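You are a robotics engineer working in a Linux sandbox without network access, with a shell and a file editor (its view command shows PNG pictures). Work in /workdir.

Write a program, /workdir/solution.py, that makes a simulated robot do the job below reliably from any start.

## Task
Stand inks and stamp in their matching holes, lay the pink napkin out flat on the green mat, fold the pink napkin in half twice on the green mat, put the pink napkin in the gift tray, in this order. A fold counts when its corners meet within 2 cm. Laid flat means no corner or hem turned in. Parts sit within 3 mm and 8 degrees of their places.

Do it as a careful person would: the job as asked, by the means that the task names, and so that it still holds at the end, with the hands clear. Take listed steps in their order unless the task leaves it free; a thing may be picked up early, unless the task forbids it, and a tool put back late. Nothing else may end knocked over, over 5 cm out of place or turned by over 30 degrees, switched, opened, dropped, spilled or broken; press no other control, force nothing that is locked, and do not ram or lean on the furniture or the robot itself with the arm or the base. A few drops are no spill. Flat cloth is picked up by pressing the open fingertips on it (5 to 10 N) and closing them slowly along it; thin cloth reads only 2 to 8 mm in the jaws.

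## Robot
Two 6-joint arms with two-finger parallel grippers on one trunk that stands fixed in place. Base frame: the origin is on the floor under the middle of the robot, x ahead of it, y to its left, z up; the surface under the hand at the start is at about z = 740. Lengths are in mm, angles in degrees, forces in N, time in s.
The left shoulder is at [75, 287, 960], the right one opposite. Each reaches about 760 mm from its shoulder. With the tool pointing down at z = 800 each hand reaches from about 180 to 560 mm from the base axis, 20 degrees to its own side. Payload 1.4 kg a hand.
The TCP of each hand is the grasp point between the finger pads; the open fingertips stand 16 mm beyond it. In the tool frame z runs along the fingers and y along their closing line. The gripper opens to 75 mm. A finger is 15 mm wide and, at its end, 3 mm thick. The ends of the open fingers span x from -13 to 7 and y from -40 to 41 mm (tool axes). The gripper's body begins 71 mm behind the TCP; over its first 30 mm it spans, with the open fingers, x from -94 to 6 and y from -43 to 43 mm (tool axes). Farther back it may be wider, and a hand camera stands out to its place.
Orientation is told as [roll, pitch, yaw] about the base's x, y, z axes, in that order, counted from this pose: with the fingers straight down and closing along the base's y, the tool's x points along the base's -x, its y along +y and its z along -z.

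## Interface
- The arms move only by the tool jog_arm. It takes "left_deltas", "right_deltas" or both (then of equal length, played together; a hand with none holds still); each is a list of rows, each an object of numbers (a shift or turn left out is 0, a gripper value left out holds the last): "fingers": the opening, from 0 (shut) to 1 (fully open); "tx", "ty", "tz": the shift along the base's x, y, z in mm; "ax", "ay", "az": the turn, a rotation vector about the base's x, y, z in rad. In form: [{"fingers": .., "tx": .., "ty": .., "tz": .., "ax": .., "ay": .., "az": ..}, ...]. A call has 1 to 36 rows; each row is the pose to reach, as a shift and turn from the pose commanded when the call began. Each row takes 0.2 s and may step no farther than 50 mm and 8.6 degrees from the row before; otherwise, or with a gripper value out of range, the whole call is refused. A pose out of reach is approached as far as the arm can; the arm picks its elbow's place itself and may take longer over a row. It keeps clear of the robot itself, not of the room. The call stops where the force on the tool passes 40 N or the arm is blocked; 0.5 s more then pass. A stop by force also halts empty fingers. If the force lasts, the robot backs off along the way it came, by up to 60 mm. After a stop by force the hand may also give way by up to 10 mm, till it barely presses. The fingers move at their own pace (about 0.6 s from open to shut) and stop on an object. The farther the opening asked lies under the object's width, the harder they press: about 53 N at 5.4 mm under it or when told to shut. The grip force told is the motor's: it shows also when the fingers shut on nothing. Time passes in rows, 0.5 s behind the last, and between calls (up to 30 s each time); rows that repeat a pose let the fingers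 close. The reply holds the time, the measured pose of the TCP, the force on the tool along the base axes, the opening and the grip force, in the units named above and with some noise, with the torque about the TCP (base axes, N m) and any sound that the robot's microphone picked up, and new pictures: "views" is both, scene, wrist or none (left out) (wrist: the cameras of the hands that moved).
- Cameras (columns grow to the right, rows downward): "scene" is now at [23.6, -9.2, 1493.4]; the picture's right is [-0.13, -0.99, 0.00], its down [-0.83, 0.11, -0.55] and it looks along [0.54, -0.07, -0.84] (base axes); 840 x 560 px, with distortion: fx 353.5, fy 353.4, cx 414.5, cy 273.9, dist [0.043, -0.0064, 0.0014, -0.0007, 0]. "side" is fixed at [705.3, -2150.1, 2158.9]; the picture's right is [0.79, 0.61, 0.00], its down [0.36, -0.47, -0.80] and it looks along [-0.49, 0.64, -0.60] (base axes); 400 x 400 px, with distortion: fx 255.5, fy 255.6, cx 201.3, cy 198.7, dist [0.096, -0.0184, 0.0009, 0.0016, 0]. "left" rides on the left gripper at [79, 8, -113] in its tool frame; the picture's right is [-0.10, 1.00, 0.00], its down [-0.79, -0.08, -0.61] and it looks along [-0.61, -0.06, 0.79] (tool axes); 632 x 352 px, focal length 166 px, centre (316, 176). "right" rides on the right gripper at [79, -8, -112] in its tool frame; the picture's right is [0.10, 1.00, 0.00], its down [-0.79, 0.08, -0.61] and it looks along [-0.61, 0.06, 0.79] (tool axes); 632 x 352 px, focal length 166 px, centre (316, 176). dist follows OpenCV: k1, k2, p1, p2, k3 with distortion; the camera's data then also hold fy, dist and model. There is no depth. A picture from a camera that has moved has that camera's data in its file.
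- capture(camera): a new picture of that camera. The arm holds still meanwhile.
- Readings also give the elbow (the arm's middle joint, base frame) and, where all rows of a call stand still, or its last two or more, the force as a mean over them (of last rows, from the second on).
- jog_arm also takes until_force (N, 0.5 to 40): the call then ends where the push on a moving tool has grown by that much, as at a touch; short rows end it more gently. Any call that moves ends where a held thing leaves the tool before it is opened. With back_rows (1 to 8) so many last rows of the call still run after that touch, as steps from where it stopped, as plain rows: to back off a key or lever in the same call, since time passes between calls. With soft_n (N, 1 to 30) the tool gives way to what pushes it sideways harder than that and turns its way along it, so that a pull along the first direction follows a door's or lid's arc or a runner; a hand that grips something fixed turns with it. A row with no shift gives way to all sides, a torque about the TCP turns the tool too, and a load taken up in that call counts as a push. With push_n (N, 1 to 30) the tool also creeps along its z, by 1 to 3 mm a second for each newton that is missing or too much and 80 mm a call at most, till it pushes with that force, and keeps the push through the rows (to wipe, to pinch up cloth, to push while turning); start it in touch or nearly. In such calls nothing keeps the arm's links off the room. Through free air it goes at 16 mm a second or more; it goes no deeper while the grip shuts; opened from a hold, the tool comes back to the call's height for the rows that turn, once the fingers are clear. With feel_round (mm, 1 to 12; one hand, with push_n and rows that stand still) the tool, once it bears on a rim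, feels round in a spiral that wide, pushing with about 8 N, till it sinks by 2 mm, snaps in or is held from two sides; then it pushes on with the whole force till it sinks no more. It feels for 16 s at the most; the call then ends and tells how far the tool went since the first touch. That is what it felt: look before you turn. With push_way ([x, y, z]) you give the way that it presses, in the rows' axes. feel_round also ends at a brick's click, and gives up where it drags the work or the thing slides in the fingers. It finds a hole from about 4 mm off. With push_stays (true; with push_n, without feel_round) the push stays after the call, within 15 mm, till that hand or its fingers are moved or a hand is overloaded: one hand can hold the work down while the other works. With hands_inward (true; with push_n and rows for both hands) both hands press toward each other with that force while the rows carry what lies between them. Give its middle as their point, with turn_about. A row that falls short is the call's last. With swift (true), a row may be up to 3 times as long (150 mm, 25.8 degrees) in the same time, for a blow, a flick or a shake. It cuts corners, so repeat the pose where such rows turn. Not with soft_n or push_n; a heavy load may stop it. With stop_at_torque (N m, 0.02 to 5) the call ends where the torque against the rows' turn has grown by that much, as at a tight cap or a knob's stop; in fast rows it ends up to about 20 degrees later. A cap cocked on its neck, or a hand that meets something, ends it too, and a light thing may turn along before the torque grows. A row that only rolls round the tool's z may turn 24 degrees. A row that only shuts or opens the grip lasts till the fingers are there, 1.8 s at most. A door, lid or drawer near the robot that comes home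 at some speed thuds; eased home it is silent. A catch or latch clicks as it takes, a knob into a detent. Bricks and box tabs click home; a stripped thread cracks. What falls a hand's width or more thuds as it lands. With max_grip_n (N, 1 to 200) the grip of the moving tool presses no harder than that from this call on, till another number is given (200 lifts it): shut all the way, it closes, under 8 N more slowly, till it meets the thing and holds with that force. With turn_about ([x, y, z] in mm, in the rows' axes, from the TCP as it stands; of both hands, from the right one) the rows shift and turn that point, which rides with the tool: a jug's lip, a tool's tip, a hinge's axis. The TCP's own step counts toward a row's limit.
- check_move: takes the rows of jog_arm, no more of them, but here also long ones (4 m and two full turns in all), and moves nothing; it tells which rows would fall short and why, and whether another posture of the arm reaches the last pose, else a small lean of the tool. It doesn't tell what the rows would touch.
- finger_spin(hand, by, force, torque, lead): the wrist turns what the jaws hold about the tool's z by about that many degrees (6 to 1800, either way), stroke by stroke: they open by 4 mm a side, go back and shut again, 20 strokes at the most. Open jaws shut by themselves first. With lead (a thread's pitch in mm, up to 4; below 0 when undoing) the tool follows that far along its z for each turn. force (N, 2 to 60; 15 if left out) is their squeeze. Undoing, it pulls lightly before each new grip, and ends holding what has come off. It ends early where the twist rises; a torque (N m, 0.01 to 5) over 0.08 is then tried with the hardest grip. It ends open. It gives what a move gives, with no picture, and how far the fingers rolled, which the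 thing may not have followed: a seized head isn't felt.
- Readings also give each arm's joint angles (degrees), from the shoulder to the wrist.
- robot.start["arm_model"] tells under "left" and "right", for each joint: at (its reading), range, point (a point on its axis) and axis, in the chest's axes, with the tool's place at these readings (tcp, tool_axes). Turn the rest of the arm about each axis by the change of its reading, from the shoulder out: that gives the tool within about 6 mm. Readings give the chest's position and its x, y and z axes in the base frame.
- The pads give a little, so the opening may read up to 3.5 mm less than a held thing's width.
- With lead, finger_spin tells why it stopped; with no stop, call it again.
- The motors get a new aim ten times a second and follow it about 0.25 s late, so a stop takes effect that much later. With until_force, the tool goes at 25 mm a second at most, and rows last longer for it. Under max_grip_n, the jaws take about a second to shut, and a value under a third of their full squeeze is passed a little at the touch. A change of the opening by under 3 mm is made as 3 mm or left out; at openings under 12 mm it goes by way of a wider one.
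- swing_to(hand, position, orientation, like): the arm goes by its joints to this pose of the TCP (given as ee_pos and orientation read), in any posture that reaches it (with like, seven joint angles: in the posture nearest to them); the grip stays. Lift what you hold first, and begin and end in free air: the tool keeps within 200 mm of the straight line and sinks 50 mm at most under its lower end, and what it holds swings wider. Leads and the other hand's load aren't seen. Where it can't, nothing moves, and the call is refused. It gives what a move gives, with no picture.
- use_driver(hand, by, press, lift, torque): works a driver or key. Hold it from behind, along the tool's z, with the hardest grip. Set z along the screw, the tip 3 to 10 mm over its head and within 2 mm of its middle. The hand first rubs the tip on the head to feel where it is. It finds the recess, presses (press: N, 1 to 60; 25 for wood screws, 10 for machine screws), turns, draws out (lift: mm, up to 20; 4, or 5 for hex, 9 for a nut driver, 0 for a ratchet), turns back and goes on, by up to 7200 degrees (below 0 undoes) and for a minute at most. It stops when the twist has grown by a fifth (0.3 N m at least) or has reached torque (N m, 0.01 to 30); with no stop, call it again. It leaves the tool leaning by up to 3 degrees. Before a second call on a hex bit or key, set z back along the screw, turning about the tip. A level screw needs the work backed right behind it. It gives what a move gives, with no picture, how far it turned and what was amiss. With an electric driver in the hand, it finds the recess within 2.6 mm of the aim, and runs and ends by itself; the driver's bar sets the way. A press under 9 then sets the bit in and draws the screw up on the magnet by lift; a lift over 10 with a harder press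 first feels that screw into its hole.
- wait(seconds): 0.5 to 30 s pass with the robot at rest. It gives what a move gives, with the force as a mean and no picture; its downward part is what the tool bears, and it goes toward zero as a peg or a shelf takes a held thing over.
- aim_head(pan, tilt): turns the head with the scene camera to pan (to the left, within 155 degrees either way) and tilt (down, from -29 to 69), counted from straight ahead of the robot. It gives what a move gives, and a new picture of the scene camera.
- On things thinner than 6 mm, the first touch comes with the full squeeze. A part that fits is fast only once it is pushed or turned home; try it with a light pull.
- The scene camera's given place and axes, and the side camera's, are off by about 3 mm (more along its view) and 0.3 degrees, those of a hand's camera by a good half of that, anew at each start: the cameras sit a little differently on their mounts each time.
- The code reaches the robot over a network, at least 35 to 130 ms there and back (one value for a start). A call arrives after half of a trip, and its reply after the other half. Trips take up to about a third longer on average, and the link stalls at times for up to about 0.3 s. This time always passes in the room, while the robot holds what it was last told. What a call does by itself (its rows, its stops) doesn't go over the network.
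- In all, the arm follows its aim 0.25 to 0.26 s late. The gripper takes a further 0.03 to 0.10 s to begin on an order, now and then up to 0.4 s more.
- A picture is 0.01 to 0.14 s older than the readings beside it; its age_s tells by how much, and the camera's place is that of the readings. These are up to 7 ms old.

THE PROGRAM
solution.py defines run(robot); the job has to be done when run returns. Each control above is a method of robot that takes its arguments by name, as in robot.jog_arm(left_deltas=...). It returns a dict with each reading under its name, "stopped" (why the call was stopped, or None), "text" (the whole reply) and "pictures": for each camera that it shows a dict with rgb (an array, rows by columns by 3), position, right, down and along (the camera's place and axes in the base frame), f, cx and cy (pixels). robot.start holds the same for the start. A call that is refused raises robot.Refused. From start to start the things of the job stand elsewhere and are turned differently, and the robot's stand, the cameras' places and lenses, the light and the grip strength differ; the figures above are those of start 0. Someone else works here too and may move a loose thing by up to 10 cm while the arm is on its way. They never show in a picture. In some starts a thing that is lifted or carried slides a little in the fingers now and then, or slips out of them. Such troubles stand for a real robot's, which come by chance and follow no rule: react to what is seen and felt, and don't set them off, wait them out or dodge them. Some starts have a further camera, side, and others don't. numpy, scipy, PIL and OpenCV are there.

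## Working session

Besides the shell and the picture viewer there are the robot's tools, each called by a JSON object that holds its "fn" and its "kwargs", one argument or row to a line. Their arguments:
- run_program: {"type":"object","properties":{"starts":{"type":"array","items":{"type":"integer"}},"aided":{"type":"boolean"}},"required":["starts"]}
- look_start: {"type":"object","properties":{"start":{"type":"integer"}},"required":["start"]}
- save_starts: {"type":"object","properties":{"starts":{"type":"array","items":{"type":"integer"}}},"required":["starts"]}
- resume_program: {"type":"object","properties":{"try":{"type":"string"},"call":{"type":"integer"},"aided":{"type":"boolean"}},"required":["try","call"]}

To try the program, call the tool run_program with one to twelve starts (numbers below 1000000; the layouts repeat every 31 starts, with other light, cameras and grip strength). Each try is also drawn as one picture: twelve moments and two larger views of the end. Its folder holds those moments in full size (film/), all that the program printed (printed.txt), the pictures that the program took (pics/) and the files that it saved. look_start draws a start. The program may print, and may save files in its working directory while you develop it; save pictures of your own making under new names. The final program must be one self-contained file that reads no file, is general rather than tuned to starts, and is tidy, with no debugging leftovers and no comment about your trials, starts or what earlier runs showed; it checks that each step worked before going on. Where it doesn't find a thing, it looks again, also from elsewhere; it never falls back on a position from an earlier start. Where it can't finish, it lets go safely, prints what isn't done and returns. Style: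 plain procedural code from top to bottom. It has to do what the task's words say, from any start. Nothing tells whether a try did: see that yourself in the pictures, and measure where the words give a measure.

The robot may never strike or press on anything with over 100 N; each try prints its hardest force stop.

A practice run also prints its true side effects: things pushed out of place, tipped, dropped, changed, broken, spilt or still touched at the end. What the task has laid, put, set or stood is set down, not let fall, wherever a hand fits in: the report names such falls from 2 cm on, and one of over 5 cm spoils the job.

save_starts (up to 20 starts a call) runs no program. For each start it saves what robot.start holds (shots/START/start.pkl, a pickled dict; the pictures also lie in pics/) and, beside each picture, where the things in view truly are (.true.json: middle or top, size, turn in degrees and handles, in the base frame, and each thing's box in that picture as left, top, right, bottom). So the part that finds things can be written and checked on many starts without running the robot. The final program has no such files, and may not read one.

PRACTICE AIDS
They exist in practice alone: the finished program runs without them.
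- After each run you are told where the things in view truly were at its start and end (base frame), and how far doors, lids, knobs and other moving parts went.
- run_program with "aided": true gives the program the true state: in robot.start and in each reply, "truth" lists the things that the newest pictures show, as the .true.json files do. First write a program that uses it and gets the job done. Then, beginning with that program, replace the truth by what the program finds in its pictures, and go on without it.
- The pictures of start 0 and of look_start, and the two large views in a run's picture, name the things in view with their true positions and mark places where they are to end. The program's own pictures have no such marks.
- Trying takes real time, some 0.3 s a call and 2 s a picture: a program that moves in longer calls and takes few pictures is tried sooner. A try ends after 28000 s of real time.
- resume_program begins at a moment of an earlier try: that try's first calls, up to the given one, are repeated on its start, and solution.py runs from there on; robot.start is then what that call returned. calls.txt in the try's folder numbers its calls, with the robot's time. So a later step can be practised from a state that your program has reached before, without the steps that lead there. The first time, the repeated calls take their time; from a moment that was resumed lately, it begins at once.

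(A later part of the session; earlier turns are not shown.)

{"fn": "run_program", "kwargs": {
  "starts": [32,34,36,37,41,42,44,46,47,48,49,50],
  "aided": true
}}

```text
start 32: the program ran to its end; ended at 1658 s after 937 calls; force stops 0; side effects: none; picture: runs/092_start32/film.png
truly, at the start (base frame, mm): gift tray middle [519.0, 330.0, 754.0], turned -34.0 degrees; blue ink bottle middle [284.0, -362.0, 769.0], turned 91.0 degrees; red ink bottle middle [367.0, -340.0, 769.0], turned -122.0 degrees; yellow ink bottle middle [296.0, -278.0, 769.0], turned 63.0 degrees; green ink bottle middle [357.0, -425.0, 769.0], turned 3.0 degrees; snowflake stamp middle [275.0, -224.0, 767.0], turned -166.0 degrees; pink napkin middle [514.0, -218.0, 758.0], its own corners [[489.0, -134.0, 744.0], [484.0, -225.0, 741.0], [539.0, -379.0, 741.0], [571.0, -147.0, 743.0]], 28% lying open; green mat top [425.0, 0.0, 742.0], turned -90.0 degrees; gift tray top [537.0, 356.0, 745.0], turned -34.0 degrees; green album page middle [346.0, -515.0, 755.0], turned -87.0 degrees; purple album page middle [432.0, -515.0, 755.0], turned -88.0 degrees; ribbed drying rest middle [435.0, -515.0, 746.0], turned -90.0 degrees; red album page middle [518.0, -515.0, 755.0], turned -91.0 degrees
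truly, at the end (base frame, mm): gift tray middle [500.0, 364.0, 753.0], turned -78.0 degrees; blue ink bottle middle [380.0, 421.0, 773.0], turned 134.0 degrees; red ink bottle middle [388.0, 382.0, 773.0], turned -92.0 degrees; yellow ink bottle middle [396.0, 344.0, 773.0], turned 87.0 degrees; green ink bottle middle [404.0, 306.0, 773.0], turned 61.0 degrees; snowflake stamp middle [412.0, 266.0, 771.0], turned -143.0 degrees; pink napkin middle [474.0, 4.0, 743.0], its own corners [[339.0, 138.0, 750.0], [319.0, -152.0, 750.0], [632.0, -154.0, 747.0], [630.0, 157.0, 748.0]], 98% lying open; green mat top [425.0, 0.0, 742.0], turned -90.0 degrees; gift tray top [530.0, 371.0, 744.0], turned -78.0 degrees; green album page middle [346.0, -515.0, 755.0], turned -87.0 degrees; purple album page middle [432.0, -515.0, 755.0], turned -88.0 degrees; ribbed drying rest middle [435.0, -515.0, 746.0], turned -90.0 degrees
3300): DEV['limit'] = 1e9; raise TimeoutError('dev limit')
                                                                             ^^^^^^^^^^^^^^^^^^^^^^^^^^^^^^^
TimeoutError: dev limit

Not done: laying the napkin flat; folding it twice; putting it in the tray; leaving the tray in its place

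start 34: the program ran to its end; ended at 1399 s after 767 calls; force stops 0; side effects: kit napkin is still touched; picture: runs/092_start34/film.png
truly, at the start (base frame, mm): gift tray middle [474.0, 189.0, 755.0], turned -77.0 degrees; blue ink bottle middle [432.0, -309.0, 769.0], turned -1.0 degrees; red ink bottle middle [343.0, -348.0, 769.0], turned -65.0 degrees; yellow ink bottle middle [521.0, -435.0, 769.0], turned 25.0 degrees; green ink bottle middle [272.0, -208.0, 769.0], turned -44.0 degrees; snowflake stamp middle [342.0, -461.0, 767.0], turned -3.0 degrees; pink napkin middle [615.0, -313.0, 757.0], its own corners [[602.0, -212.0, 744.0], [616.0, -328.0, 746.0], [668.0, -441.0, 741.0], [701.0, -274.0, 741.0]], 25% lying open; green mat top [475.0, -50.0, 742.0], turned -90.0 degrees; gift tray top [504.0, 196.0, 746.0], turned -77.0 degrees; green album page middle [396.0, -565.0, 755.0], turned -87.0 degrees; purple album page middle [482.0, -565.0, 755.0], turned -88.0 degrees; white album page middle [396.0, -703.0, 755.0], turned -89.0 degrees; ribbed drying rest middle [485.0, -565.0, 746.0], turned -90.0 degrees; album front cover middle [486.0, -703.0, 756.0], turned -92.0 degrees; ribbed drying rest middle [485.0, -703.0, 746.0], turned -90.0 degrees; red album page middle [568.0, -565.0, 755.0], turned -91.0 degrees
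truly, at the end (base frame, mm): gift tray middle [462.0, 346.0, 753.0], turned -91.0 degrees; blue ink bottle middle [358.0, 427.0, 773.0], turned 152.0 degrees; red ink bottle middle [357.0, 388.0, 773.0], turned -37.0 degrees; yellow ink bottle middle [357.0, 349.0, 773.0], turned 59.0 degrees; green ink bottle middle [357.0, 310.0, 773.0], turned -56.0 degrees; snowflake stamp middle [356.0, 269.0, 771.0], turned 80.0 degrees; pink napkin middle [270.0, -384.0, 965.0], its own corners [[287.0, -351.0, 936.0], [265.0, -389.0, 777.0], [292.0, -348.0, 853.0], [302.0, -413.0, 1073.0]], 12% lying open; green mat top [475.0, -50.0, 742.0], turned -90.0 degrees; gift tray top [493.0, 346.0, 744.0], turned -91.0 degrees; green album page middle [396.0, -565.0, 755.0], turned -87.0 degrees
3300): DEV['limit'] = 1e9; raise TimeoutError('dev limit')
                                                                             ^^^^^^^^^^^^^^^^^^^^^^^^^^^^^^^
TimeoutError: dev limit

Not done: laying the napkin flat; folding it twice; putting it in the tray; leaving the tray in its place

start 36: the program ran to its end; ended at 1564 s after 840 calls; force stops 0; side effects: none; picture: runs/092_start36/film.png
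truly, at the start (base frame, mm): gift tray middle [440.0, 441.0, 754.0], turned -171.0 degrees; blue ink bottle middle [275.0, -201.0, 769.0], turned -77.0 degrees; red ink bottle middle [406.0, -221.0, 769.0], turned -121.0 degrees; yellow ink bottle middle [370.0, -312.0, 769.0], turned 100.0 degrees; green ink bottle middle [299.0, -318.0, 769.0], turned 144.0 degrees; snowflake stamp middle [328.0, -230.0, 767.0], turned -169.0 degrees; pink napkin middle [574.0, -107.0, 759.0], its own corners [[539.0, -14.0, 743.0], [517.0, -111.0, 741.0], [622.0, -247.0, 741.0], [688.0, -46.0, 741.0]], 35% lying open; green mat top [425.0, 100.0, 742.0], turned -90.0 degrees; gift tray top [445.0, 410.0, 745.0], turned -171.0 degrees; green album page middle [346.0, -415.0, 755.0], turned -87.0 degrees; purple album page middle [432.0, -415.0, 755.0], turned -88.0 degrees; ribbed drying rest middle [435.0, -415.0, 746.0], turned -90.0 degrees; red album page middle [518.0, -415.0, 755.0], turned -91.0 degrees
truly, at the end (base frame, mm): gift tray middle [433.0, 462.0, 753.0], turned -179.0 degrees; blue ink bottle middle [512.0, 569.0, 773.0], turned 46.0 degrees; red ink bottle middle [473.0, 569.0, 773.0], turned -15.0 degrees; yellow ink bottle middle [434.0, 569.0, 773.0], turned -148.0 degrees; green ink bottle middle [395.0, 569.0, 773.0], turned -108.0 degrees; snowflake stamp middle [354.0, 568.0, 771.0], turned -77.0 degrees; pink napkin middle [468.0, 64.0, 744.0], its own corners [[605.0, -98.0, 743.0], [314.0, -69.0, 756.0], [321.0, 228.0, 743.0], [616.0, 199.0, 743.0]], 93% lying open; green mat top [425.0, 100.0, 742.0], turned -90.0 degrees; gift tray top [433.0, 431.0, 744.0], turned -179.0 degrees; green album page middle [346.0, -415.0, 755.0], turned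 -87.0 degrees; purple album page middle [432.0, -415.0, 755.0], turned -88.0 degrees; white album page middle [346.0, -553.0, 755.0], turned -89.0 degrees; ribbed drying rest middle [435.0, -415.0, 746.0], turned -90.0 degrees; album front cover middle [436.0, -553.0, 756.0], turned -92.0 degrees
3300): DEV['limit'] = 1e9; raise TimeoutError('dev limit')
                                                                             ^^^^^^^^^^^^^^^^^^^^^^^^^^^^^^^
TimeoutError: dev limit

Not done: laying the napkin flat; folding it twice; putting it in the tray; leaving the tray in its place

start 37: the program ran to its end; ended at 1697 s after 980 calls; force stops 0; side effects: none; picture: runs/092_start37/film.png
truly, at the start (base frame, mm): gift tray middle [400.0, 293.0, 754.0], turned -19.0 degrees; blue ink bottle middle [427.0, -416.0, 769.0], turned -157.0 degrees; red ink bottle middle [366.0, -354.0, 769.0], turned -132.0 degrees; yellow ink bottle middle [293.0, -333.0, 769.0], turned -176.0 degrees; green ink bottle middle [431.0, -324.0, 769.0], turned -6.0 degrees; snowflake stamp middle [370.0, -416.0, 767.0], turned 3.0 degrees; pink napkin middle [510.0, -298.0, 756.0], its own corners [[497.0, -195.0, 743.0], [468.0, -276.0, 741.0], [535.0, -436.0, 741.0], [623.0, -248.0, 743.0]], 33% lying open; green mat top [475.0, -50.0, 742.0], turned -90.0 degrees; gift tray top [410.0, 322.0, 745.0], turned -19.0 degrees; green album page middle [396.0, -565.0, 755.0], turned -87.0 degrees; purple album page middle [482.0, -565.0, 755.0], turned -88.0 degrees; white album page middle [396.0, -703.0, 755.0], turned -89.0 degrees; ribbed drying rest middle [485.0, -565.0, 746.0], turned -90.0 degrees; album front cover middle [486.0, -703.0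, 756.0], turned -92.0 degrees; ribbed drying rest middle [485.0, -703.0, 746.0], turned -90.0 degrees; red album page middle [568.0, -565.0, 755.0], turned -91.0 degrees
truly, at the end (base frame, mm): gift tray middle [385.0, 340.0, 753.0], turned -91.0 degrees; blue ink bottle middle [280.0, 422.0, 773.0], turned -130.0 degrees; red ink bottle middle [280.0, 382.0, 773.0], turned -112.0 degrees; yellow ink bottle middle [279.0, 344.0, 773.0], turned -158.0 degrees; green ink bottle middle [279.0, 304.0, 773.0], turned -6.0 degrees; snowflake stamp middle [279.0, 263.0, 771.0], turned 33.0 degrees; pink napkin middle [505.0, -33.0, 744.0], its own corners [[352.0, 124.0, 743.0], [623.0, 119.0, 748.0], [665.0, -181.0, 745.0], [363.0, -179.0, 764.0]], 94% lying open; green mat top [475.0, -50.0, 742.0], turned -90.0 degrees; gift tray top [416.0, 340.0, 744.0], turned -91.0 degrees; green album page middle [396.0, -565.0, 755.0], turned -87.0 degrees
3300): DEV['limit'] = 1e9; raise TimeoutError('dev limit')
                                                                             ^^^^^^^^^^^^^^^^^^^^^^^^^^^^^^^
TimeoutError: dev limit

Not done: laying the napkin flat; folding it twice; putting it in the tray; leaving the tray in its place

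start 41: the program ran to its end; ended at 1410 s after 823 calls; force stops 0; side effects: none; picture: runs/092_start41/film.png
truly, at the start (base frame, mm): gift tray middle [503.0, 238.0, 754.0], turned 70.0 degrees; blue ink bottle middle [419.0, -313.0, 769.0], turned -172.0 degrees; red ink bottle middle [466.0, -386.0, 769.0], turned -72.0 degrees; yellow ink bottle middle [271.0, -216.0, 769.0], turned -107.0 degrees; green ink bottle middle [337.0, -344.0, 769.0], turned -88.0 degrees; snowflake stamp middle [257.0, -357.0, 767.0], turned -125.0 degrees; pink napkin middle [623.0, -256.0, 760.0], its own corners [[582.0, -176.0, 743.0], [571.0, -261.0, 741.0], [676.0, -394.0, 741.0], [639.0, -193.0, 749.0]], 28% lying open; green mat top [475.0, -50.0, 742.0], turned -90.0 degrees; gift tray top [474.0, 248.0, 745.0], turned 70.0 degrees
truly, at the end (base frame, mm): gift tray middle [487.0, 341.0, 753.0], turned 88.0 degrees; blue ink bottle middle [590.0, 257.0, 773.0], turned -13.0 degrees; red ink bottle middle [592.0, 296.0, 773.0], turned 101.0 degrees; yellow ink bottle middle [594.0, 335.0, 773.0], turned 25.0 degrees; green ink bottle middle [595.0, 373.0, 773.0], turned 78.0 degrees; snowflake stamp middle [596.0, 415.0, 771.0], turned 43.0 degrees; pink napkin middle [422.0, -75.0, 744.0], its own corners [[264.0, 83.0, 741.0], [275.0, -212.0, 767.0], [575.0, -232.0, 746.0], [580.0, 78.0, 743.0]], 98% lying open; green mat top [475.0, -50.0, 742.0], turned -90.0 degrees; gift tray top [456.0, 343.0, 744.0], turned 88.0 degrees; green album page middle [396.0, -565.0, 755.0], turned -87.0 degrees
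3300): DEV['limit'] = 1e9; raise TimeoutError('dev limit')
                                                                             ^^^^^^^^^^^^^^^^^^^^^^^^^^^^^^^
TimeoutError: dev limit

Not done: laying the napkin flat; folding it twice; putting it in the tray; leaving the tray in its place

start 42: the program ran to its end; ended at 1390 s after 775 calls; force stops 2, the hardest at 45 N; side effects: kit napkin is still touched; picture: runs/092_start42/film.png
truly, at the start (base frame, mm): gift tray middle [479.0, 272.0, 755.0], turned -105.0 degrees; blue ink bottle middle [481.0, -333.0, 769.0], turned -167.0 degrees; red ink bottle middle [375.0, -333.0, 769.0], turned 103.0 degrees; yellow ink bottle middle [283.0, -252.0, 769.0], turned 163.0 degrees; green ink bottle middle [399.0, -273.0, 769.0], turned -94.0 degrees; snowflake stamp middle [241.0, -376.0, 767.0], turned -6.0 degrees; pink napkin middle [539.0, -152.0, 758.0], its own corners [[510.0, -65.0, 744.0], [503.0, -162.0, 741.0], [554.0, -315.0, 741.0], [601.0, -90.0, 743.0]], 28% lying open; green mat top [425.0, 50.0, 742.0], turned -90.0 degrees; gift tray top [509.0, 263.0, 746.0], turned -105.0 degrees; green album page middle [346.0, -465.0, 755.0], turned -87.0 degrees; white album page middle [346.0, -603.0, 755.0], turned -89.0 degrees; purple album page middle [432.0, -465.0, 755.0], turned -88.0 degrees; ribbed drying rest middle [435.0, -465.0, 746.0], turned -90.0 degrees; album front cover middle [436.0, -603.0, 756.0], turned -92.0 degrees; ribbed drying rest middle [435.0, -603.0, 746.0], turned -90.0 degrees; red album page middle [518.0, -465.0, 755.0], turned -91.0 degrees
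truly, at the end (base frame, mm): gift tray middle [468.0, 423.0, 753.0], turned -107.0 degrees; blue ink bottle middle [391.0, 531.0, 773.0], turned -58.0 degrees; red ink bottle middle [379.0, 494.0, 773.0], turned -94.0 degrees; yellow ink bottle middle [367.0, 456.0, 773.0], turned 175.0 degrees; green ink bottle middle [356.0, 419.0, 773.0], turned -81.0 degrees; snowflake stamp middle [344.0, 380.0, 771.0], turned 80.0 degrees; pink napkin middle [283.0, 219.0, 935.0], its own corners [[264.0, 271.0, 871.0], [268.0, 229.0, 1114.0], [271.0, 233.0, 863.0], [294.0, 180.0, 743.0]], 12% lying open; green mat top [425.0, 50.0, 742.0], turned -90.0 degrees; gift tray top [497.0, 414.0, 744.0], turned -107.0 degrees; green album page middle [346.0, -465.0, 755.0], turned -87.0 degrees
s now the measured one
stopped: stopped in row 7 (right hand): the force on the tool passed its limit at 44 N (the readings are from after the stop); the commanded pose is now the measured one
Not done: laying the napkin flat; folding it twice; putting it in the tray; leaving the tray in its place

start 44: the program ran to its end; ended at 1350 s after 764 calls; force stops 0; side effects: kit napkin is still touched; picture: runs/092_start44/film.png
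truly, at the start (base frame, mm): gift tray middle [424.0, 329.0, 754.0], turned -2.0 degrees; blue ink bottle middle [321.0, -279.0, 769.0], turned -85.0 degrees; red ink bottle middle [342.0, -345.0, 769.0], turned 163.0 degrees; yellow ink bottle middle [306.0, -449.0, 769.0], turned 153.0 degrees; green ink bottle middle [467.0, -261.0, 769.0], turned 113.0 degrees; snowflake stamp middle [414.0, -290.0, 767.0], turned -121.0 degrees; pink napkin middle [604.0, -270.0, 754.0], its own corners [[577.0, -184.0, 744.0], [597.0, -289.0, 741.0], [681.0, -388.0, 741.0], [679.0, -206.0, 741.0]], 28% lying open; green mat top [475.0, 0.0, 742.0], turned -90.0 degrees; gift tray top [425.0, 360.0, 745.0], turned -2.0 degrees; green album page middle [396.0, -515.0, 755.0], turned -87.0 degrees; white album page middle [396.0, -653.0, 755.0], turned -89.0 degrees; purple album page middle [482.0, -515.0, 755.0], turned -88.0 degrees; ribbed drying rest middle [485.0, -515.0, 746.0], turned -90.0 degrees; album front cover middle [486.0, -653.0, 756.0], turned -92.0 degrees; ribbed drying rest middle [485.0, -653.0, 746.0], turned -90.0 degrees; red album page middle [568.0, -515.0, 755.0], turned -91.0 degrees
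truly, at the end (base frame, mm): gift tray middle [410.0, 363.0, 753.0], turned -74.0 degrees; blue ink bottle middle [287.0, 411.0, 773.0], turned -76.0 degrees; red ink bottle middle [297.0, 373.0, 773.0], turned -174.0 degrees; yellow ink bottle middle [308.0, 336.0, 773.0], turned -160.0 degrees; green ink bottle middle [319.0, 298.0, 773.0], turned 123.0 degrees; snowflake stamp middle [330.0, 258.0, 771.0], turned -107.0 degrees; pink napkin middle [259.0, -393.0, 974.0], its own corners [[269.0, -379.0, 956.0], [309.0, -389.0, 1094.0], [300.0, -372.0, 858.0], [267.0, -454.0, 793.0]], 10% lying open; green mat top [475.0, 0.0, 742.0], turned -90.0 degrees; gift tray top [440.0, 371.0, 744.0], turned -74.0 degrees; green album page middle [396.0, -515.0, 755.0], turned -87.0 degrees; purple album page middle [482.0, -515.0, 755.0], turned -88.0 degrees
                       ^^^^^^^^^^^^^^^^^^^^^^^^^^^^^^^
TimeoutError: dev limit

stopped: stopped in row 14 (left hand): the held thing left the tool; the commanded pose is now the measured one
Not done: laying the napkin flat; folding it twice; putting it in the tray; leaving the tray in its place

start 46: the program ran to its end; ended at 1264 s after 697 calls; force stops 1, the hardest at 40 N; side effects: none; picture: runs/092_start46/film.png
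truly, at the start (base frame, mm): gift tray middle [503.0, 356.0, 754.0], turned -156.0 degrees; blue ink bottle middle [354.0, -217.0, 769.0], turned -145.0 degrees; red ink bottle middle [301.0, -292.0, 769.0], turned -146.0 degrees; yellow ink bottle middle [459.0, -272.0, 769.0], turned -28.0 degrees; green ink bottle middle [435.0, -340.0, 769.0], turned -134.0 degrees; snowflake stamp middle [279.0, -210.0, 767.0], turned 145.0 degrees; pink napkin middle [578.0, -177.0, 756.0], its own corners [[554.0, -90.0, 743.0], [575.0, -196.0, 741.0], [626.0, -320.0, 741.0], [656.0, -111.0, 743.0]], 27% lying open; green mat top [475.0, 50.0, 742.0], turned -90.0 degrees; gift tray top [516.0, 328.0, 745.0], turned -156.0 degrees; green album page middle [396.0, -465.0, 755.0], turned -87.0 degrees; purple album page middle [482.0, -465.0, 755.0], turned -88.0 degrees; ribbed drying rest middle [485.0, -465.0, 746.0], turned -90.0 degrees; red album page middle [568.0, -465.0, 755.0], turned -91.0 degrees
truly, at the end (base frame, mm): gift tray middle [491.0, 416.0, 753.0], turned 178.0 degrees; blue ink bottle middle [575.0, 519.0, 773.0], turned -68.0 degrees; red ink bottle middle [536.0, 520.0, 773.0], turned -57.0 degrees; yellow ink bottle middle [497.0, 522.0, 773.0], turned 59.0 degrees; green ink bottle middle [458.0, 524.0, 773.0], turned -39.0 degrees; snowflake stamp middle [417.0, 525.0, 771.0], turned -150.0 degrees; pink napkin middle [507.0, 29.0, 746.0], its own corners [[656.0, 184.0, 748.0], [617.0, -86.0, 743.0], [371.0, -82.0, 743.0], [355.0, 178.0, 743.0]], 88% lying open; green mat top [475.0, 50.0, 742.0], turned -90.0 degrees; gift tray top [489.0, 385.0, 744.0], turned 178.0 degrees; red album page middle [568.0, -465.0, 755.0], turned -91.0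 degrees; ribbed drying rest middle [485.0, -465.0, 746.0], turned -90.0 degrees; purple album page middle [482.0, -465.0, 755.0], turned -88.0 degrees; green album page middle [396.0, -465.0, 755.0], turned -87.0 degrees
3300): DEV['limit'] = 1e9; raise TimeoutError('dev limit')
                                                                             ^^^^^^^^^^^^^^^^^^^^^^^^^^^^^^^
TimeoutError: dev limit

Not done: laying the napkin flat; folding it twice; putting it in the tray; leaving the tray in its place

start 47: the program ran to its end; ended at 994 s after 570 calls; force stops 0; side effects: none; picture: runs/092_start47/film.png
truly, at the start (base frame, mm): gift tray middle [562.0, 263.0, 755.0], turned -112.0 degrees; blue ink bottle middle [468.0, -217.0, 769.0], turned -6.0 degrees; red ink bottle middle [319.0, -198.0, 769.0], turned 97.0 degrees; yellow ink bottle middle [367.0, -384.0, 769.0], turned 146.0 degrees; green ink bottle middle [473.0, -301.0, 769.0], turned 11.0 degrees; snowflake stamp middle [387.0, -248.0, 767.0], turned 132.0 degrees; pink napkin middle [651.0, -212.0, 758.0], its own corners [[600.0, -136.0, 744.0], [611.0, -222.0, 741.0], [736.0, -324.0, 741.0], [669.0, -125.0, 743.0]], 28% lying open; green mat top [525.0, 50.0, 742.0], turned -90.0 degrees; gift tray top [590.0, 251.0, 746.0], turned -112.0 degrees; white album page middle [446.0, -603.0, 755.0], turned -89.0 degrees; green album page middle [446.0, -465.0, 755.0], turned -87.0 degrees; purple album page middle [532.0, -465.0, 755.0], turned -88.0 degrees; album front cover middle [536.0, -603.0, 756.0], turned -92.0 degrees; ribbed drying rest middle [535.0, -603.0, 746.0], turned -90.0 degrees; ribbed drying rest middle [535.0, -465.0, 746.0],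 turned -90.0 degrees; teal album page middle [618.0, -603.0, 755.0], turned -93.0 degrees
truly, at the end (base frame, mm): gift tray middle [560.0, 263.0, 755.0], turned -112.0 degrees; blue ink bottle middle [490.0, 376.0, 773.0], turned 79.0 degrees; red ink bottle middle [477.0, 341.0, 774.0], turned -135.0 degrees; yellow ink bottle middle [462.0, 304.0, 774.0], turned -55.0 degrees; green ink bottle middle [448.0, 268.0, 775.0], turned 22.0 degrees; snowflake stamp middle [433.0, 230.0, 773.0], turned -163.0 degrees; pink napkin middle [569.0, 251.0, 749.0], its own corners [[605.0, 151.0, 751.0], [598.0, 164.0, 754.0], [596.0, 144.0, 752.0], [600.0, 144.0, 752.0]], 27% lying open; green mat top [525.0, 50.0, 742.0], turned -90.0 degrees; gift tray top [588.0, 251.0, 746.0], turned -112.0 degrees; green album page middle [446.0, -465.0, 755.0], turned -87.0 degrees
5, 151, 751], [598, 164, 754], [596, 144, 752], [600, 144, 752]] 
[570 993s r1573] JUDGE home [15  4 20  8 11 20] rect [164 164] area 158 sides [156 162 159 159] [[96, 82, 102, 102], [224, 218, 215, 219]] [ 9 12 10 10]
[570 993s r1573] in tray 2.0 8.1331787109375
[570 993s r1573] FINISHED []
Done.

start 48: the program ran to its end; ended at 1754 s after 1002 calls; force stops 0; side effects: none; picture: runs/092_start48/film.png
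truly, at the start (base frame, mm): gift tray middle [360.0, 354.0, 754.0], turned 74.0 degrees; blue ink bottle middle [416.0, -317.0, 769.0], turned 24.0 degrees; red ink bottle middle [287.0, -275.0, 769.0], turned -175.0 degrees; yellow ink bottle middle [198.0, -262.0, 769.0], turned -62.0 degrees; green ink bottle middle [308.0, -216.0, 769.0], turned -18.0 degrees; snowflake stamp middle [274.0, -349.0, 767.0], turned -69.0 degrees; pink napkin middle [477.0, -186.0, 760.0], its own corners [[443.0, -105.0, 743.0], [466.0, -221.0, 741.0], [538.0, -314.0, 741.0], [525.0, -116.0, 759.0]], 21% lying open; green mat top [375.0, 50.0, 742.0], turned -90.0 degrees; gift tray top [330.0, 362.0, 745.0], turned 74.0 degrees; green album page middle [296.0, -465.0, 755.0], turned -87.0 degrees; purple album page middle [382.0, -465.0, 755.0], turned -88.0 degrees; ribbed drying rest middle [385.0, -465.0, 746.0], turned -90.0 degrees; red album page middle [468.0, -465.0, 755.0], turned -91.0 degrees
truly, at the end (base frame, mm): gift tray middle [348.0, 366.0, 754.0], turned 74.0 degrees; blue ink bottle middle [429.0, 260.0, 775.0], turned 47.0 degrees; red ink bottle middle [440.0, 298.0, 775.0], turned -154.0 degrees; yellow ink bottle middle [450.0, 334.0, 774.0], turned 2.0 degrees; green ink bottle middle [461.0, 372.0, 774.0], turned 128.0 degrees; snowflake stamp middle [472.0, 411.0, 771.0], turned 52.0 degrees; pink napkin middle [402.0, 61.0, 744.0], its own corners [[556.0, -99.0, 747.0], [561.0, 213.0, 744.0], [247.0, 222.0, 743.0], [271.0, -68.0, 743.0]], 98% lying open; green mat top [375.0, 50.0, 742.0], turned -90.0 degrees; gift tray top [318.0, 374.0, 745.0], turned 74.0 degrees; green album page middle [296.0, -465.0, 755.0], turned -87.0 degrees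; purple album page middle [382.0, -465.0, 755.0], turned -88.0 degrees; ribbed drying rest middle [385.0, -465.0, 746.0], turned -90.0 degrees; white album page middle [296.0, -603.0, 755.0], turned -89.0 degrees; red album page middle [468.0, -465.0, 755.0], turned -91.0 degrees; album front cover middle [386.0, -603.0, 756.0], turned -92.0 degrees; ribbed drying rest middle [385.0, -603.0, 746.0], turned -90.0 degrees
3300): DEV['limit'] = 1e9; raise TimeoutError('dev limit')
                                                                             ^^^^^^^^^^^^^^^^^^^^^^^^^^^^^^^
TimeoutError: dev limit

Not done: laying the napkin flat; folding it twice; putting it in the tray; leaving the tray in its place

start 49: the program ran to its end; ended at 1313 s after 714 calls; force stops 4, the hardest at 50 N; side effects: kit napkin is still touched; picture: runs/092_start49/film.png
truly, at the start (base frame, mm): gift tray middle [414.0, 238.0, 753.0], turned -85.0 degrees; blue ink bottle middle [351.0, -394.0, 769.0], turned 84.0 degrees; red ink bottle middle [294.0, -500.0, 769.0], turned -126.0 degrees; yellow ink bottle middle [293.0, -363.0, 769.0], turned -129.0 degrees; green ink bottle middle [440.0, -512.0, 769.0], turned 107.0 degrees; snowflake stamp middle [221.0, -223.0, 767.0], turned -135.0 degrees; pink napkin middle [551.0, -295.0, 757.0], its own corners [[529.0, -204.0, 743.0], [494.0, -288.0, 743.0], [553.0, -453.0, 741.0], [651.0, -251.0, 741.0]], 29% lying open; green mat top [425.0, -100.0, 742.0], turned -90.0 degrees; gift tray top [445.0, 241.0, 744.0], turned -85.0 degrees; green album page middle [347.0, -615.0, 755.0], turned -87.0 degrees; purple album page middle [433.0, -615.0, 755.0], turned -88.0 degrees
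truly, at the end (base frame, mm): gift tray middle [396.0, 283.0, 753.0], turned -104.0 degrees; blue ink bottle middle [312.0, 387.0, 773.0], turned -120.0 degrees; red ink bottle middle [303.0, 349.0, 773.0], turned 57.0 degrees; yellow ink bottle middle [294.0, 311.0, 773.0], turned 32.0 degrees; green ink bottle middle [284.0, 272.0, 773.0], turned 145.0 degrees; snowflake stamp middle [274.0, 233.0, 771.0], turned -42.0 degrees; pink napkin middle [315.0, -75.0, 1170.0], its own corners [[335.0, -196.0, 1009.0], [284.0, -164.0, 1193.0], [269.0, 81.0, 1183.0], [294.0, -114.0, 1215.0]], 19% lying open; green mat top [425.0, -100.0, 742.0], turned -90.0 degrees; gift tray top [426.0, 276.0, 744.0], turned -104.0 degrees
is now the measured one
stopped: stopped in row 8 (left hand): the force on the tool passed its limit at 50 N (the readings are from after the stop); the commanded pose is now the measured one
Not done: laying the napkin flat; folding it twice; putting it in the tray; leaving the tray in its place

start 50: the program ran to its end; ended at 1437 s after 861 calls; force stops 18, the hardest at 40 N; side effects: none; picture: runs/092_start50/film.png
truly, at the start (base frame, mm): gift tray middle [450.0, 241.0, 754.0], turned 33.0 degrees; blue ink bottle middle [349.0, -399.0, 769.0], turned -121.0 degrees; red ink bottle middle [221.0, -220.0, 770.0], turned -146.0 degrees; yellow ink bottle middle [380.0, -307.0, 769.0], turned -82.0 degrees; green ink bottle middle [284.0, -402.0, 769.0], turned -113.0 degrees; snowflake stamp middle [258.0, -344.0, 767.0], turned -121.0 degrees; pink napkin middle [587.0, -311.0, 758.0], its own corners [[580.0, -218.0, 743.0], [535.0, -298.0, 741.0], [593.0, -438.0, 741.0], [650.0, -275.0, 743.0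]], 26% lying open; green mat top [425.0, -50.0, 742.0], turned -90.0 degrees; gift tray top [433.0, 267.0, 745.0], turned 33.0 degrees
truly, at the end (base frame, mm): gift tray middle [452.0, 235.0, 754.0], turned 33.0 degrees; blue ink bottle middle [442.0, 102.0, 775.0], turned 28.0 degrees; red ink bottle middle [474.0, 124.0, 775.0], turned -129.0 degrees; yellow ink bottle middle [508.0, 144.0, 775.0], turned 49.0 degrees; green ink bottle middle [541.0, 166.0, 775.0], turned 35.0 degrees; snowflake stamp middle [576.0, 188.0, 773.0], turned 17.0 degrees; pink napkin middle [440.0, 266.0, 748.0], its own corners [[335.0, 285.0, 748.0], [358.0, 293.0, 767.0], [334.0, 295.0, 748.0], [333.0, 289.0, 747.0]], 26% lying open; green mat top [425.0, -50.0, 742.0], turned -90.0 degrees; gift tray top [435.0, 261.0, 745.0], turned 33.0 degrees; green album page middle [346.0, -565.0, 755.0], turned -87.0 degrees; purple album page middle [432.0, -565.0, 755.0], turned -88.0 degrees
, 285, 748], [358, 293, 767], [334, 295, 748], [333, 289, 747]] 
[861 1437s r1947] JUDGE home [30  6 30  4 10 32] rect [164 164] area 159 sides [160 151 162 166] [[-55, -61, -65, -59], [0, 23, 0, -2]] [ 6 25  6  5]
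[861 1437s r1947] in tray 12.0 8.04266357421875
[861 1437s r1947] FINISHED []
Done.
```

```bash
cd /workdir/runs; for d in 092_start*; do echo "== $d"; grep -E 'JUDGE|checkpoint (parts|flat)|FINISHED|Trouble| pinch (44|50|54|60) ' $d/printed.txt | grep -v "pinch 44 1[02]" | sed -e 's/sides \[[^]]*\]//' -e 's/\[(.l.*)\] \[\[\[/[[[/' | cut -c1-175; done
```

```text
== 092_start32
[314 460s r375] checkpoint parts
    _pack(S,undone);say('FINISHED',undone)
== 092_start34
[307 454s r367] checkpoint parts
[512 836s r1012] checkpoint flat512
[524 869s r1061] pinch 44 7 [[[2, -2], [1, 0]]] [1.6, 1.8]
[537 893s r1115] JUDGE fold1 [  2   7 318 308 316 311] rect [159 322] area 223  [[137, 136, 147, 146], [154, 156, -162, -155]] [1 1 4 5]
[547 922s r1171] pinch 50 9 [[[-4, 1], [2, 2]]] [2.1, 7.4]
[557 944s r1239] JUDGE fold2 [113 122  18  23  99 135] rect [200 204] area 173  [[143, 185, 189, 128], [-61, 45, 27, -79]] [1 1 1 1]
[686 1199s r1762] checkpoint flat686
[696 1234s r1808] pinch 44 7 [[[-1, -2], [-2, 0]]] [2.1, 2.0]
[710 1261s r1862] JUDGE fold1 [ 11  10 310 313 321 302] rect [152 322] area 216  [[129, 134, 143, 144], [159, 148, -162, -154]] [1 1 8 1]
[722 1301s r1956] pinch 50 9 [[[-5, -2], [0, 5]]] [1.7, 2.0]
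[735 1326s r2018] JUDGE fold2 [161 162  20  58 182 141] rect [198 219] area 173  [[192, 146, 144, 136], [94, -62, -82, 80]] [6 1 1 1]
    _pack(S,undone);say('FINISHED',undone)
== 092_start36
[312 472s r390] checkpoint parts
[728 1313s r1632] checkpoint flat728
[738 1337s r1657] pinch 44 7 [[[1, -1], [0, 2]]] [1.9, 1.6]
[751 1363s r1713] JUDGE fold1 [303 316  21   5 318 301] rect [160 323] area 224  [[144, 121, 135, 143], [-160, 143, 159, -158]] [ 4  4  1 -1]
[763 1394s r1771] pinch 50 9 [[[-5, -2], [1, 5]]] [2.2, 2.8]
[776 1420s r1838] JUDGE fold2 [33 34 32  9 44 26] rect [170 178] area 162  [[122, 128, 159, 129], [-86, -53, -62, -79]] [1 6 1 1]
    _pack(S,undone);say('FINISHED',undone)
== 092_start37
[309 433s r328] checkpoint parts
[620 1007s r1148] checkpoint flat620
[629 1036s r1188] pinch 44 7 [[[-2, -5], [-3, 5]]] [1.9, 1.5]
[642 1060s r1243] JUDGE fold1 [  2   2 310 312 311 312] rect [157 318] area 217  [[120, 117, 146, 145], [162, 161, -148, -149]] [1 1 1 1]
[654 1092s r1313] pinch 50 9 [[[-3, -3], [1, 4]]] [1.9, 8.4]
[667 1117s r1374] JUDGE fold2 [191 147  75  23 126 211] rect [210 213] area 175  [[142, 180, 196, 129], [-52, 136, 62, -69]] [ 1  1  1 11]
    _pack(S,undone);say('FINISHED',undone)
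== 092_start41
[337 475s r372] checkpoint parts
    _pack(S,undone);say('FINISHED',undone)
== 092_start42
[300 434s r357] checkpoint parts
[491 788s r915] checkpoint flat491
[501 818s r957] pinch 44 7 [[[1, -2], [1, 1]]] [2.2, 1.9]
[511 839s r1011] JUDGE fold1 [  4   5 315 313 318 310] rect [158 322] area 220  [[134, 136, 151, 149], [158, 155, -160, -155]] [1 1 3 1]
[523 870s r1086] pinch 50 9 [[[-2, 0], [0, 3]]] [2.4, 2.9]
[537 900s r1150] JUDGE fold2 [22  9 21 27 32 23] rect [163 173] area 161  [[147, 131, 144, 151], [-40, -55, -72, -67]] [3 3 2 3]
[655 1130s r1595] checkpoint flat655
[665 1158s r1624] pinch 44 7 [[[3, 0], [3, 0]]] [1.9, 1.9]
[675 1179s r1669] JUDGE fold1 [  2   9 311 314 311 313] rect [156 321] area 221  [[134, 132, 147, 150], [158, 157, -153, -155]] [1 2 9 1]
[687 1212s r1731] pinch 50 9 [[[-4, 0], [0, 0]]] [2.4, 7.7]
[697 1233s r1789] JUDGE fold2 [76 66 17 22 88 55] rect [174 194] area 165  [[169, 126, 130, 164], [5, -58, -75, -17]] [3 3 2 1]
    _pack(S,undone);say('FINISHED',undone)
== 092_start44
[300 422s r327] checkpoint parts
[481 770s r965] checkpoint flat481
[491 802s r1007] pinch 44 7 [[[1, -3], [0, 1]]] [1.9, 1.9]
[506 827s r1057] JUDGE fold1 [303 318  12   5 313 308] rect [161 319] area 223  [[135, 135, 143, 135], [151, -153, -162, 156]] [2 2 1 3]
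[516 859s r1114] pinch 50 9 [[[-6, 0], [-1, 1]]] [9.1, 2.7]
[530 890s r1176] JUDGE fold2 [20 34 11 27  9 43] rect [163 175] area 163  [[138, 118, 129, 157], [-85, -84, -85, -66]] [1 2 1 5]
    _pack(S,undone);say('FINISHED',undone)
== 092_start46
[313 458s r371] checkpoint parts
[541 910s r1373] checkpoint flat541
[551 938s r1419] pinch 44 7 [[[2, -3], [1, 2]]] [2.0, 2.0]
[565 966s r1475] JUDGE fold1 [312 318  13   5 317 313] rect [159 320] area 223  [[132, 143, 149, 135], [157, -155, -159, 159]] [ 8 13  1  3]
[577 1005s r1556] pinch 50 9 [[[-6, 0], [0, 4]]] [2.3, 8.2]
[587 1028s r1618] JUDGE fold2 [44 49 23 29 32 68] rect [181 189] area 166  [[140, 126, 146, 162], [-44, -84, -74, -27]] [13  1  1  5]
    _pack(S,undone);say('FINISHED',undone)
== 092_start47
[304 454s r374] checkpoint parts
[470 794s r1139] checkpoint flat470
[480 822s r1175] pinch 44 7 [[[-2, -2], [0, 2]]] [2.0, 2.2]
[494 850s r1232] JUDGE fold1 [  2   1 311 315 313 313] rect [158 318] area 220  [[137, 138, 144, 144], [157, 154, -157, -159]] [ 1  2  0 -1]
[504 880s r1294] pinch 50 9 [[[-5, 2], [-1, -2]]] [2.8, 2.8]
[517 905s r1372] JUDGE fold2 [17  6 19  8 12 21] rect [161 165] area 159  [[146, 131, 138, 144], [-76, -67, -85, -84]] [3 6 2 3]
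[552 965s r1502] JUDGE tray [14  4 19  9 11 20] rect [163 173] area 162  [[99, 84, 102, 104], [-14, -16, -26, -22]] [ 9 12  9 10]
[570 993s r1573] JUDGE home [15  4 20  8 11 20] rect [164 164] area 158  [[96, 82, 102, 102], [224, 218, 215, 219]] [ 9 12 10 10]
[570 993s r1573] FINISHED []
== 092_start48
[303 454s r340] checkpoint parts
    _pack(S,undone);say('FINISHED',undone)
== 092_start49
[318 483s r363] checkpoint parts
    _pack(S,undone);say('FINISHED',undone)
== 092_start50
[303 427s r330] checkpoint parts
[761 1243s r1601] checkpoint flat761
[771 1272s r1639] pinch 44 7 [[[0, -5], [2, 3]]] [1.9, 1.9]
[784 1296s r1683] JUDGE fold1 [ 21   4 309 316 320 305] rect [156 321] area 221  [[132, 126, 148, 146], [159, 147, -161, -157]] [ 1 18  1  1]
[794 1324s r1738] pinch 50 9 [[[-5, -2], [-3, 0]]] [2.9, 3.1]
[807 1348s r1809] JUDGE fold2 [28  5 27  3  2 29] rect [160 164] area 159  [[143, 122, 141, 145], [-76, -74, -77, -73]] [ 2 21  2  2]
[841 1404s r1908] JUDGE tray [30  6 31  4 10 31] rect [161 167] area 160  [[105, 85, 109, 108], [-4, -17, -13, -7]] [ 8 26  7  7]
[861 1437s r1947] JUDGE home [30  6 30  4 10 32] rect [164 164] area 159  [[-55, -61, -65, -59], [0, 23, 0, -2]] [ 6 25  6  5]
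[861 1437s r1947] FINISHED []
```

```bash
cd /workdir/runs; for d in 092_start*; do awk -v d=$d '/ fold [0-9]/{buf=""} /before|pinched|hanging|touched| laid|stopped|NOTE| fold [0-9]/{buf=buf "\n" $0} /JUDGE fold2/{print "== " d buf}' $d/printed.txt | sed -e 's/^\[[0-9]* [0-9]*s r[0-9]*\] //' -e 's/; the commanded.*//' -e "s/'//g" -e 's/\.0,/,/g' -e 's/\.0\]/]/g'| cut -c1-150; done
```

```text
== 092_start34
fold 9 [468.3 -12.3  48.3] [380. -36. -10.] {left: [57, -90, 36], right: [-57, 90, 16]} (300, 167, 44)
before [[156, 158, -160, -153], [-77, -76, -80, -79]] [1 1 4 5] [25.6, 25.7] [[1, -1, -3], [-2, -1, -4]]
pinched [[136, 141, -141, -123], [-70, -69, -85, -91]] [2 1 4 5] [2.1, 7.4] [[3, -1, -1], [-1, 0, -2]]
hanging [[283, 256, 238, 288], [-56, 33, 7, -76]] [24  2  2 30] [2.1, 7.3] [[-1, -2, 0], [-2, -1, -5]]
touched [[184, 243, 239, 152], [-72, 23, 2, -87]] [1 1 1 2] [2.1, 7.3] [[-3, 4, -13], [-5, 2, -10]]
laid [[143, 185, 189, 128], [-61, 45, 27, -79]] [1 1 1 1] [2.1, 7.3] [[-3, 2, -4], [-2, 1, -7]]
== 092_start34
fold 14 [471.  -15.8  49.9] [380. -36. -10.] {left: [53, -90, 40], right: [-53, 90, 16]} (300, 167, 44)
before [[160, 149, -161, -153], [-70, -74, -67, -68]] [1 1 8 1] [26, 22.1] [[0, -1, -4], [-2, -4, -1]]
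stopped: stopped in row 7 (right hand): the held thing left the tool
pinched [[155, 134, -132, -147], [-54, -65, -79, -58]] [1 2 4 1] [1.7, 2] [[0, -1, -2], [4, 2, 4]]
hanging [[269, 305, 280, 219], [79, -59, -76, 53]] [ 1 16 14  1] [1.7, 2] [[-7, 0, -16], [-2, -2, -11]]
touched [[256, 194, 185, 202], [83, -64, -77, 50]] [2 1 1 1] [1.7, 2] [[-5, 8, -15], [-3, 0, -13]]
laid [[190, 146, 144, 136], [94, -62, -82, 79]] [8 1 1 1] [1.7, 2] [[-1, 6, -6], [-4, -4, -9]]
== 092_start36
fold 5 [390.4  36.5  45.8] [380.   -0.7   0. ] {left: [58, -90, 28], right: [-58, 90, 24]} (300, 167, 44)
before [[-160, 143, 159, -158], [-74, -66, -80, -73]] [ 4  4  1 -1] [25.7, 25.7] [[2, -3, -3], [-1, -3, -3]]
stopped: stopped in row 2 (left hand): the held thing left the tool
pinched [[-128, 123, 144, -127], [-78, -66, -81, -78]] [4 3 1 1] [2.2, 2.8] [[4, -3, 1], [-2, 0, -2]]
hanging [[285, 307, 304, 287], [-74, -43, -52, -68]] [28 31 -1 24] [2.2, 2.8] [[1, -2, 3], [-4, 2, -9]]
touched [[154, 182, 210, 153], [-85, -53, -62, -68]] [3 7 1 0] [2.2, 2.8] [[-6, 0, -8], [-4, 1, -8]]
laid [[122, 128, 159, 129], [-86, -53, -62, -79]] [1 6 1 1] [2.2, 2.8] [[-5, -3, -4], [-3, 2, -4]]
== 092_start37
fold 18 [441.8  -3.9  51.2] [380.  -33.2   0. ] {left: [54, -90, 40], right: [-54, 86, 20]} (300, 167, 44)
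before [[156, 155, -155, -157], [-70, -68, -74, -72]] [1 1 1 1] [25.8, 25.8] [[2, -1, -1], [1, -1, -3]]
stopped: stopped in row 10 (left hand): the held thing left the tool
pinched [[129, 144, -133, -129], [-65, -58, -74, -71]] [1 1 1 2] [1.9, 8.4] [[1, -2, -1], [-1, -2, -6]]
hanging [[301, 290, 216, 306], [-37, 111, 74, -60]] [16 -1  2 26] [1.9, 8] [[0, 1, 0], [-1, -3, -8]]
touched [[188, 267, 207, 175], [-58, 143, 74, -73]] [1 1 1 9] [1.9, 8] [[-9, 1, -15], [0, 1, -9]]
laid [[142, 180, 196, 128], [-51, 136, 62, -68]] [ 2  1  1 11] [1.9, 8] [[-4, -1, -4], [-2, 1, -7]]
== 092_start42
fold 3 [395.8  30.7  43.8] [380.  -28.2 -10. ] {left: [55, -90, 32], right: [-55, 90, 24]} (300, 167, 44)
before [[160, 156, -159, -154], [-68, -70, -81, -79]] [1 1 3 1] [22.1, 22.1] [[2, -1, -1], [1, 0, -1]]
stopped: stopped in row 10 (left hand): the held thing left the tool
pinched [[133, 122, -140, -139], [-65, -71, -79, -77]] [1 1 4 1] [2.4, 2.9] [[3, -3, 1], [0, -2, -2]]
hanging [[298, 304, 274, 298], [-54, -67, -81, -80]] [17 40 18 15] [2.2, 2.9] [[-4, -1, -10], [-3, 0, -6]]
touched [[188, 169, 179, 190], [-45, -61, -78, -72]] [1 6 1 1] [2.2, 2.9] [[-8, 1, -12], [-4, 0, -10]]
laid [[146, 130, 144, 150], [-40, -55, -72, -67]] [4 3 3 5] [2.2, 2.9] [[-5, -2, -4], [0, 2, -4]]
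== 092_start42
fold 3 [395.3  16.7  47.1] [380.  -28.2 -10. ] {left: [56, -90, 32], right: [-56, 90, 24]} (300, 167, 44)
before [[155, 154, -157, -159], [-78, -76, -69, -73]] [1 2 9 1] [22.1, 22.1] [[1, -1, -1], [1, -1, -4]]
stopped: stopped in row 8 (left hand): the held thing left the tool
pinched [[134, 128, -139, -143], [-75, -72, -61, -63]] [1 3 9 1] [2.4, 7.7] [[3, -3, 1], [-1, -1, -5]]
hanging [[331, 301, 309, 305], [-27, -66, -84, -28]] [-1 40 29 -1] [2.4, 2.4] [[-6, 0, -18], [-1, 2, -5]]
touched [[246, 159, 156, 237], [16, -45, -75, -4]] [0 2 1 1] [2.4, 2.4] [[-6, 1, -11], [-2, 1, -9]]
laid [[169, 126, 130, 164], [5, -58, -75, -17]] [3 3 2 1] [2.4, 2.4] [[-5, 0, -4], [0, 3, -5]]
== 092_start44
fold 15 [449.   14.1  48.5] [380.  -20.3   0. ] {left: [58, -90, 40], right: [-58, 90, 16]} (300, 167, 44)
before [[154, -149, -159, 159], [-78, -71, -78, -78]] [2 2 1 3] [25.8, 25.8] [[2, 0, 0], [2, 0, 1]]
pinched [[135, -118, -124, 144], [-81, -77, -83, -78]] [1 2 1 2] [9.1, 2.7] [[3, -3, 2], [1, -1, 0]]
hanging [[314, 310, 313, 318], [-80, -69, -79, -57]] [25 39 29  4] [9.5, 2.7] [[0, -3, 2], [-1, -2, -4]]
touched [[180, 155, 167, 199], [-84, -74, -82, -64]] [1 9 1 3] [9.5, 2.7] [[-5, 0, -7], [-3, -2, -8]]
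laid [[138, 118, 128, 157], [-86, -84, -85, -66]] [1 2 2 6] [9.1, 2.7] [[-2, -3, -3], [-3, -3, -5]]
== 092_start46
fold 10 [439.5   7.6  49.5] [380.  -25.8 -10. ] {left: [57, -90, 36], right: [-57, 90, 16]} (300, 167, 44)
before [[158, -154, -159, 159], [-75, -72, -78, -78]] [ 8 13  1  3] [22.1, 25.7] [[0, 1, -1], [-1, -7, -5]]
stopped: stopped in row 7 (left hand): the held thing left the tool
pinched [[138, -126, -130, 138], [-73, -82, -90, -78]] [ 9 13  1  4] [2.3, 8.2] [[2, 1, -1], [-1, 0, -6]]
hanging [[322, 285, 287, 317], [-60, -89, -102, -63]] [18 33 27  5] [2.3, 7.9] [[-6, 1, -16], [-1, -2, -8]]
touched [[196, 159, 192, 212], [-52, -90, -85, -40]] [7 1 1 2] [2.3, 7.6] [[-9, 0, -13], [-4, 0, -10]]
laid [[141, 126, 146, 162], [-43, -84, -74, -27]] [14  1  1  5] [2.3, 2.3] [[-9, 1, -6], [-4, 4, -5]]
== 092_start47
fold 16 [466.1  -8.5  47.9] [400. -28.   0.] {left: [56, -90, 40], right: [-56, 90, 8]} (300, 167, 44)
before [[156, 154, -157, -159], [-74, -74, -76, -76]] [ 1  2  0 -1] [26, 22.2] [[7, -1, 1], [-1, -3, -2]]
pinched [[139, 130, -144, -144], [-76, -76, -74, -76]] [ 1  4  1 -1] [2.8, 2.8] [[7, -3, 2], [0, -3, -3]]
hanging [[314, 320, 299, 302], [-71, -57, -73, -78]] [17 32 15 15] [2.5, 2.5] [[3, 0, -1], [-2, 0, -5]]
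touched [[186, 175, 171, 181], [-76, -65, -84, -84]] [1 8 2 1] [2.5, 2.5] [[0, 3, -9], [-4, 1, -9]]
laid [[146, 131, 138, 144], [-76, -67, -85, -84]] [3 6 2 3] [2.5, 2.5] [[3, 0, -2], [-2, -1, -5]]
== 092_start50
fold 3 [387.3   1.1  45.3] [380.  -34.3   0. ] {left: [56, -90, 28], right: [-56, 90, 24]} (300, 167, 44)
before [[160, 149, -160, -156], [-75, -69, -78, -76]] [ 1 18  1  1] [25.8, 25.7] [[1, 0, 0], [0, -1, 0]]
pinched [[140, 120, -142, -139], [-72, -68, -76, -75]] [ 1 19  1  1] [2.9, 3.1] [[4, -3, 2], [1, -1, -1]]
hanging [[331, 339, 301, 300], [-65, -68, -66, -61]] [22 45 15 14] [2.7, 2.9] [[2, -3, 4], [0, -1, -4]]
touched [[185, 186, 181, 186], [-79, -78, -80, -75]] [ 1 22  1  1] [2.7, 2.9] [[-3, 1, -11], [-5, -2, -7]]
laid [[143, 122, 140, 145], [-76, -75, -78, -73]] [ 2 21  2  2] [2.7, 2.9] [[-1, 0, -4], [-3, -2, -3]]
```

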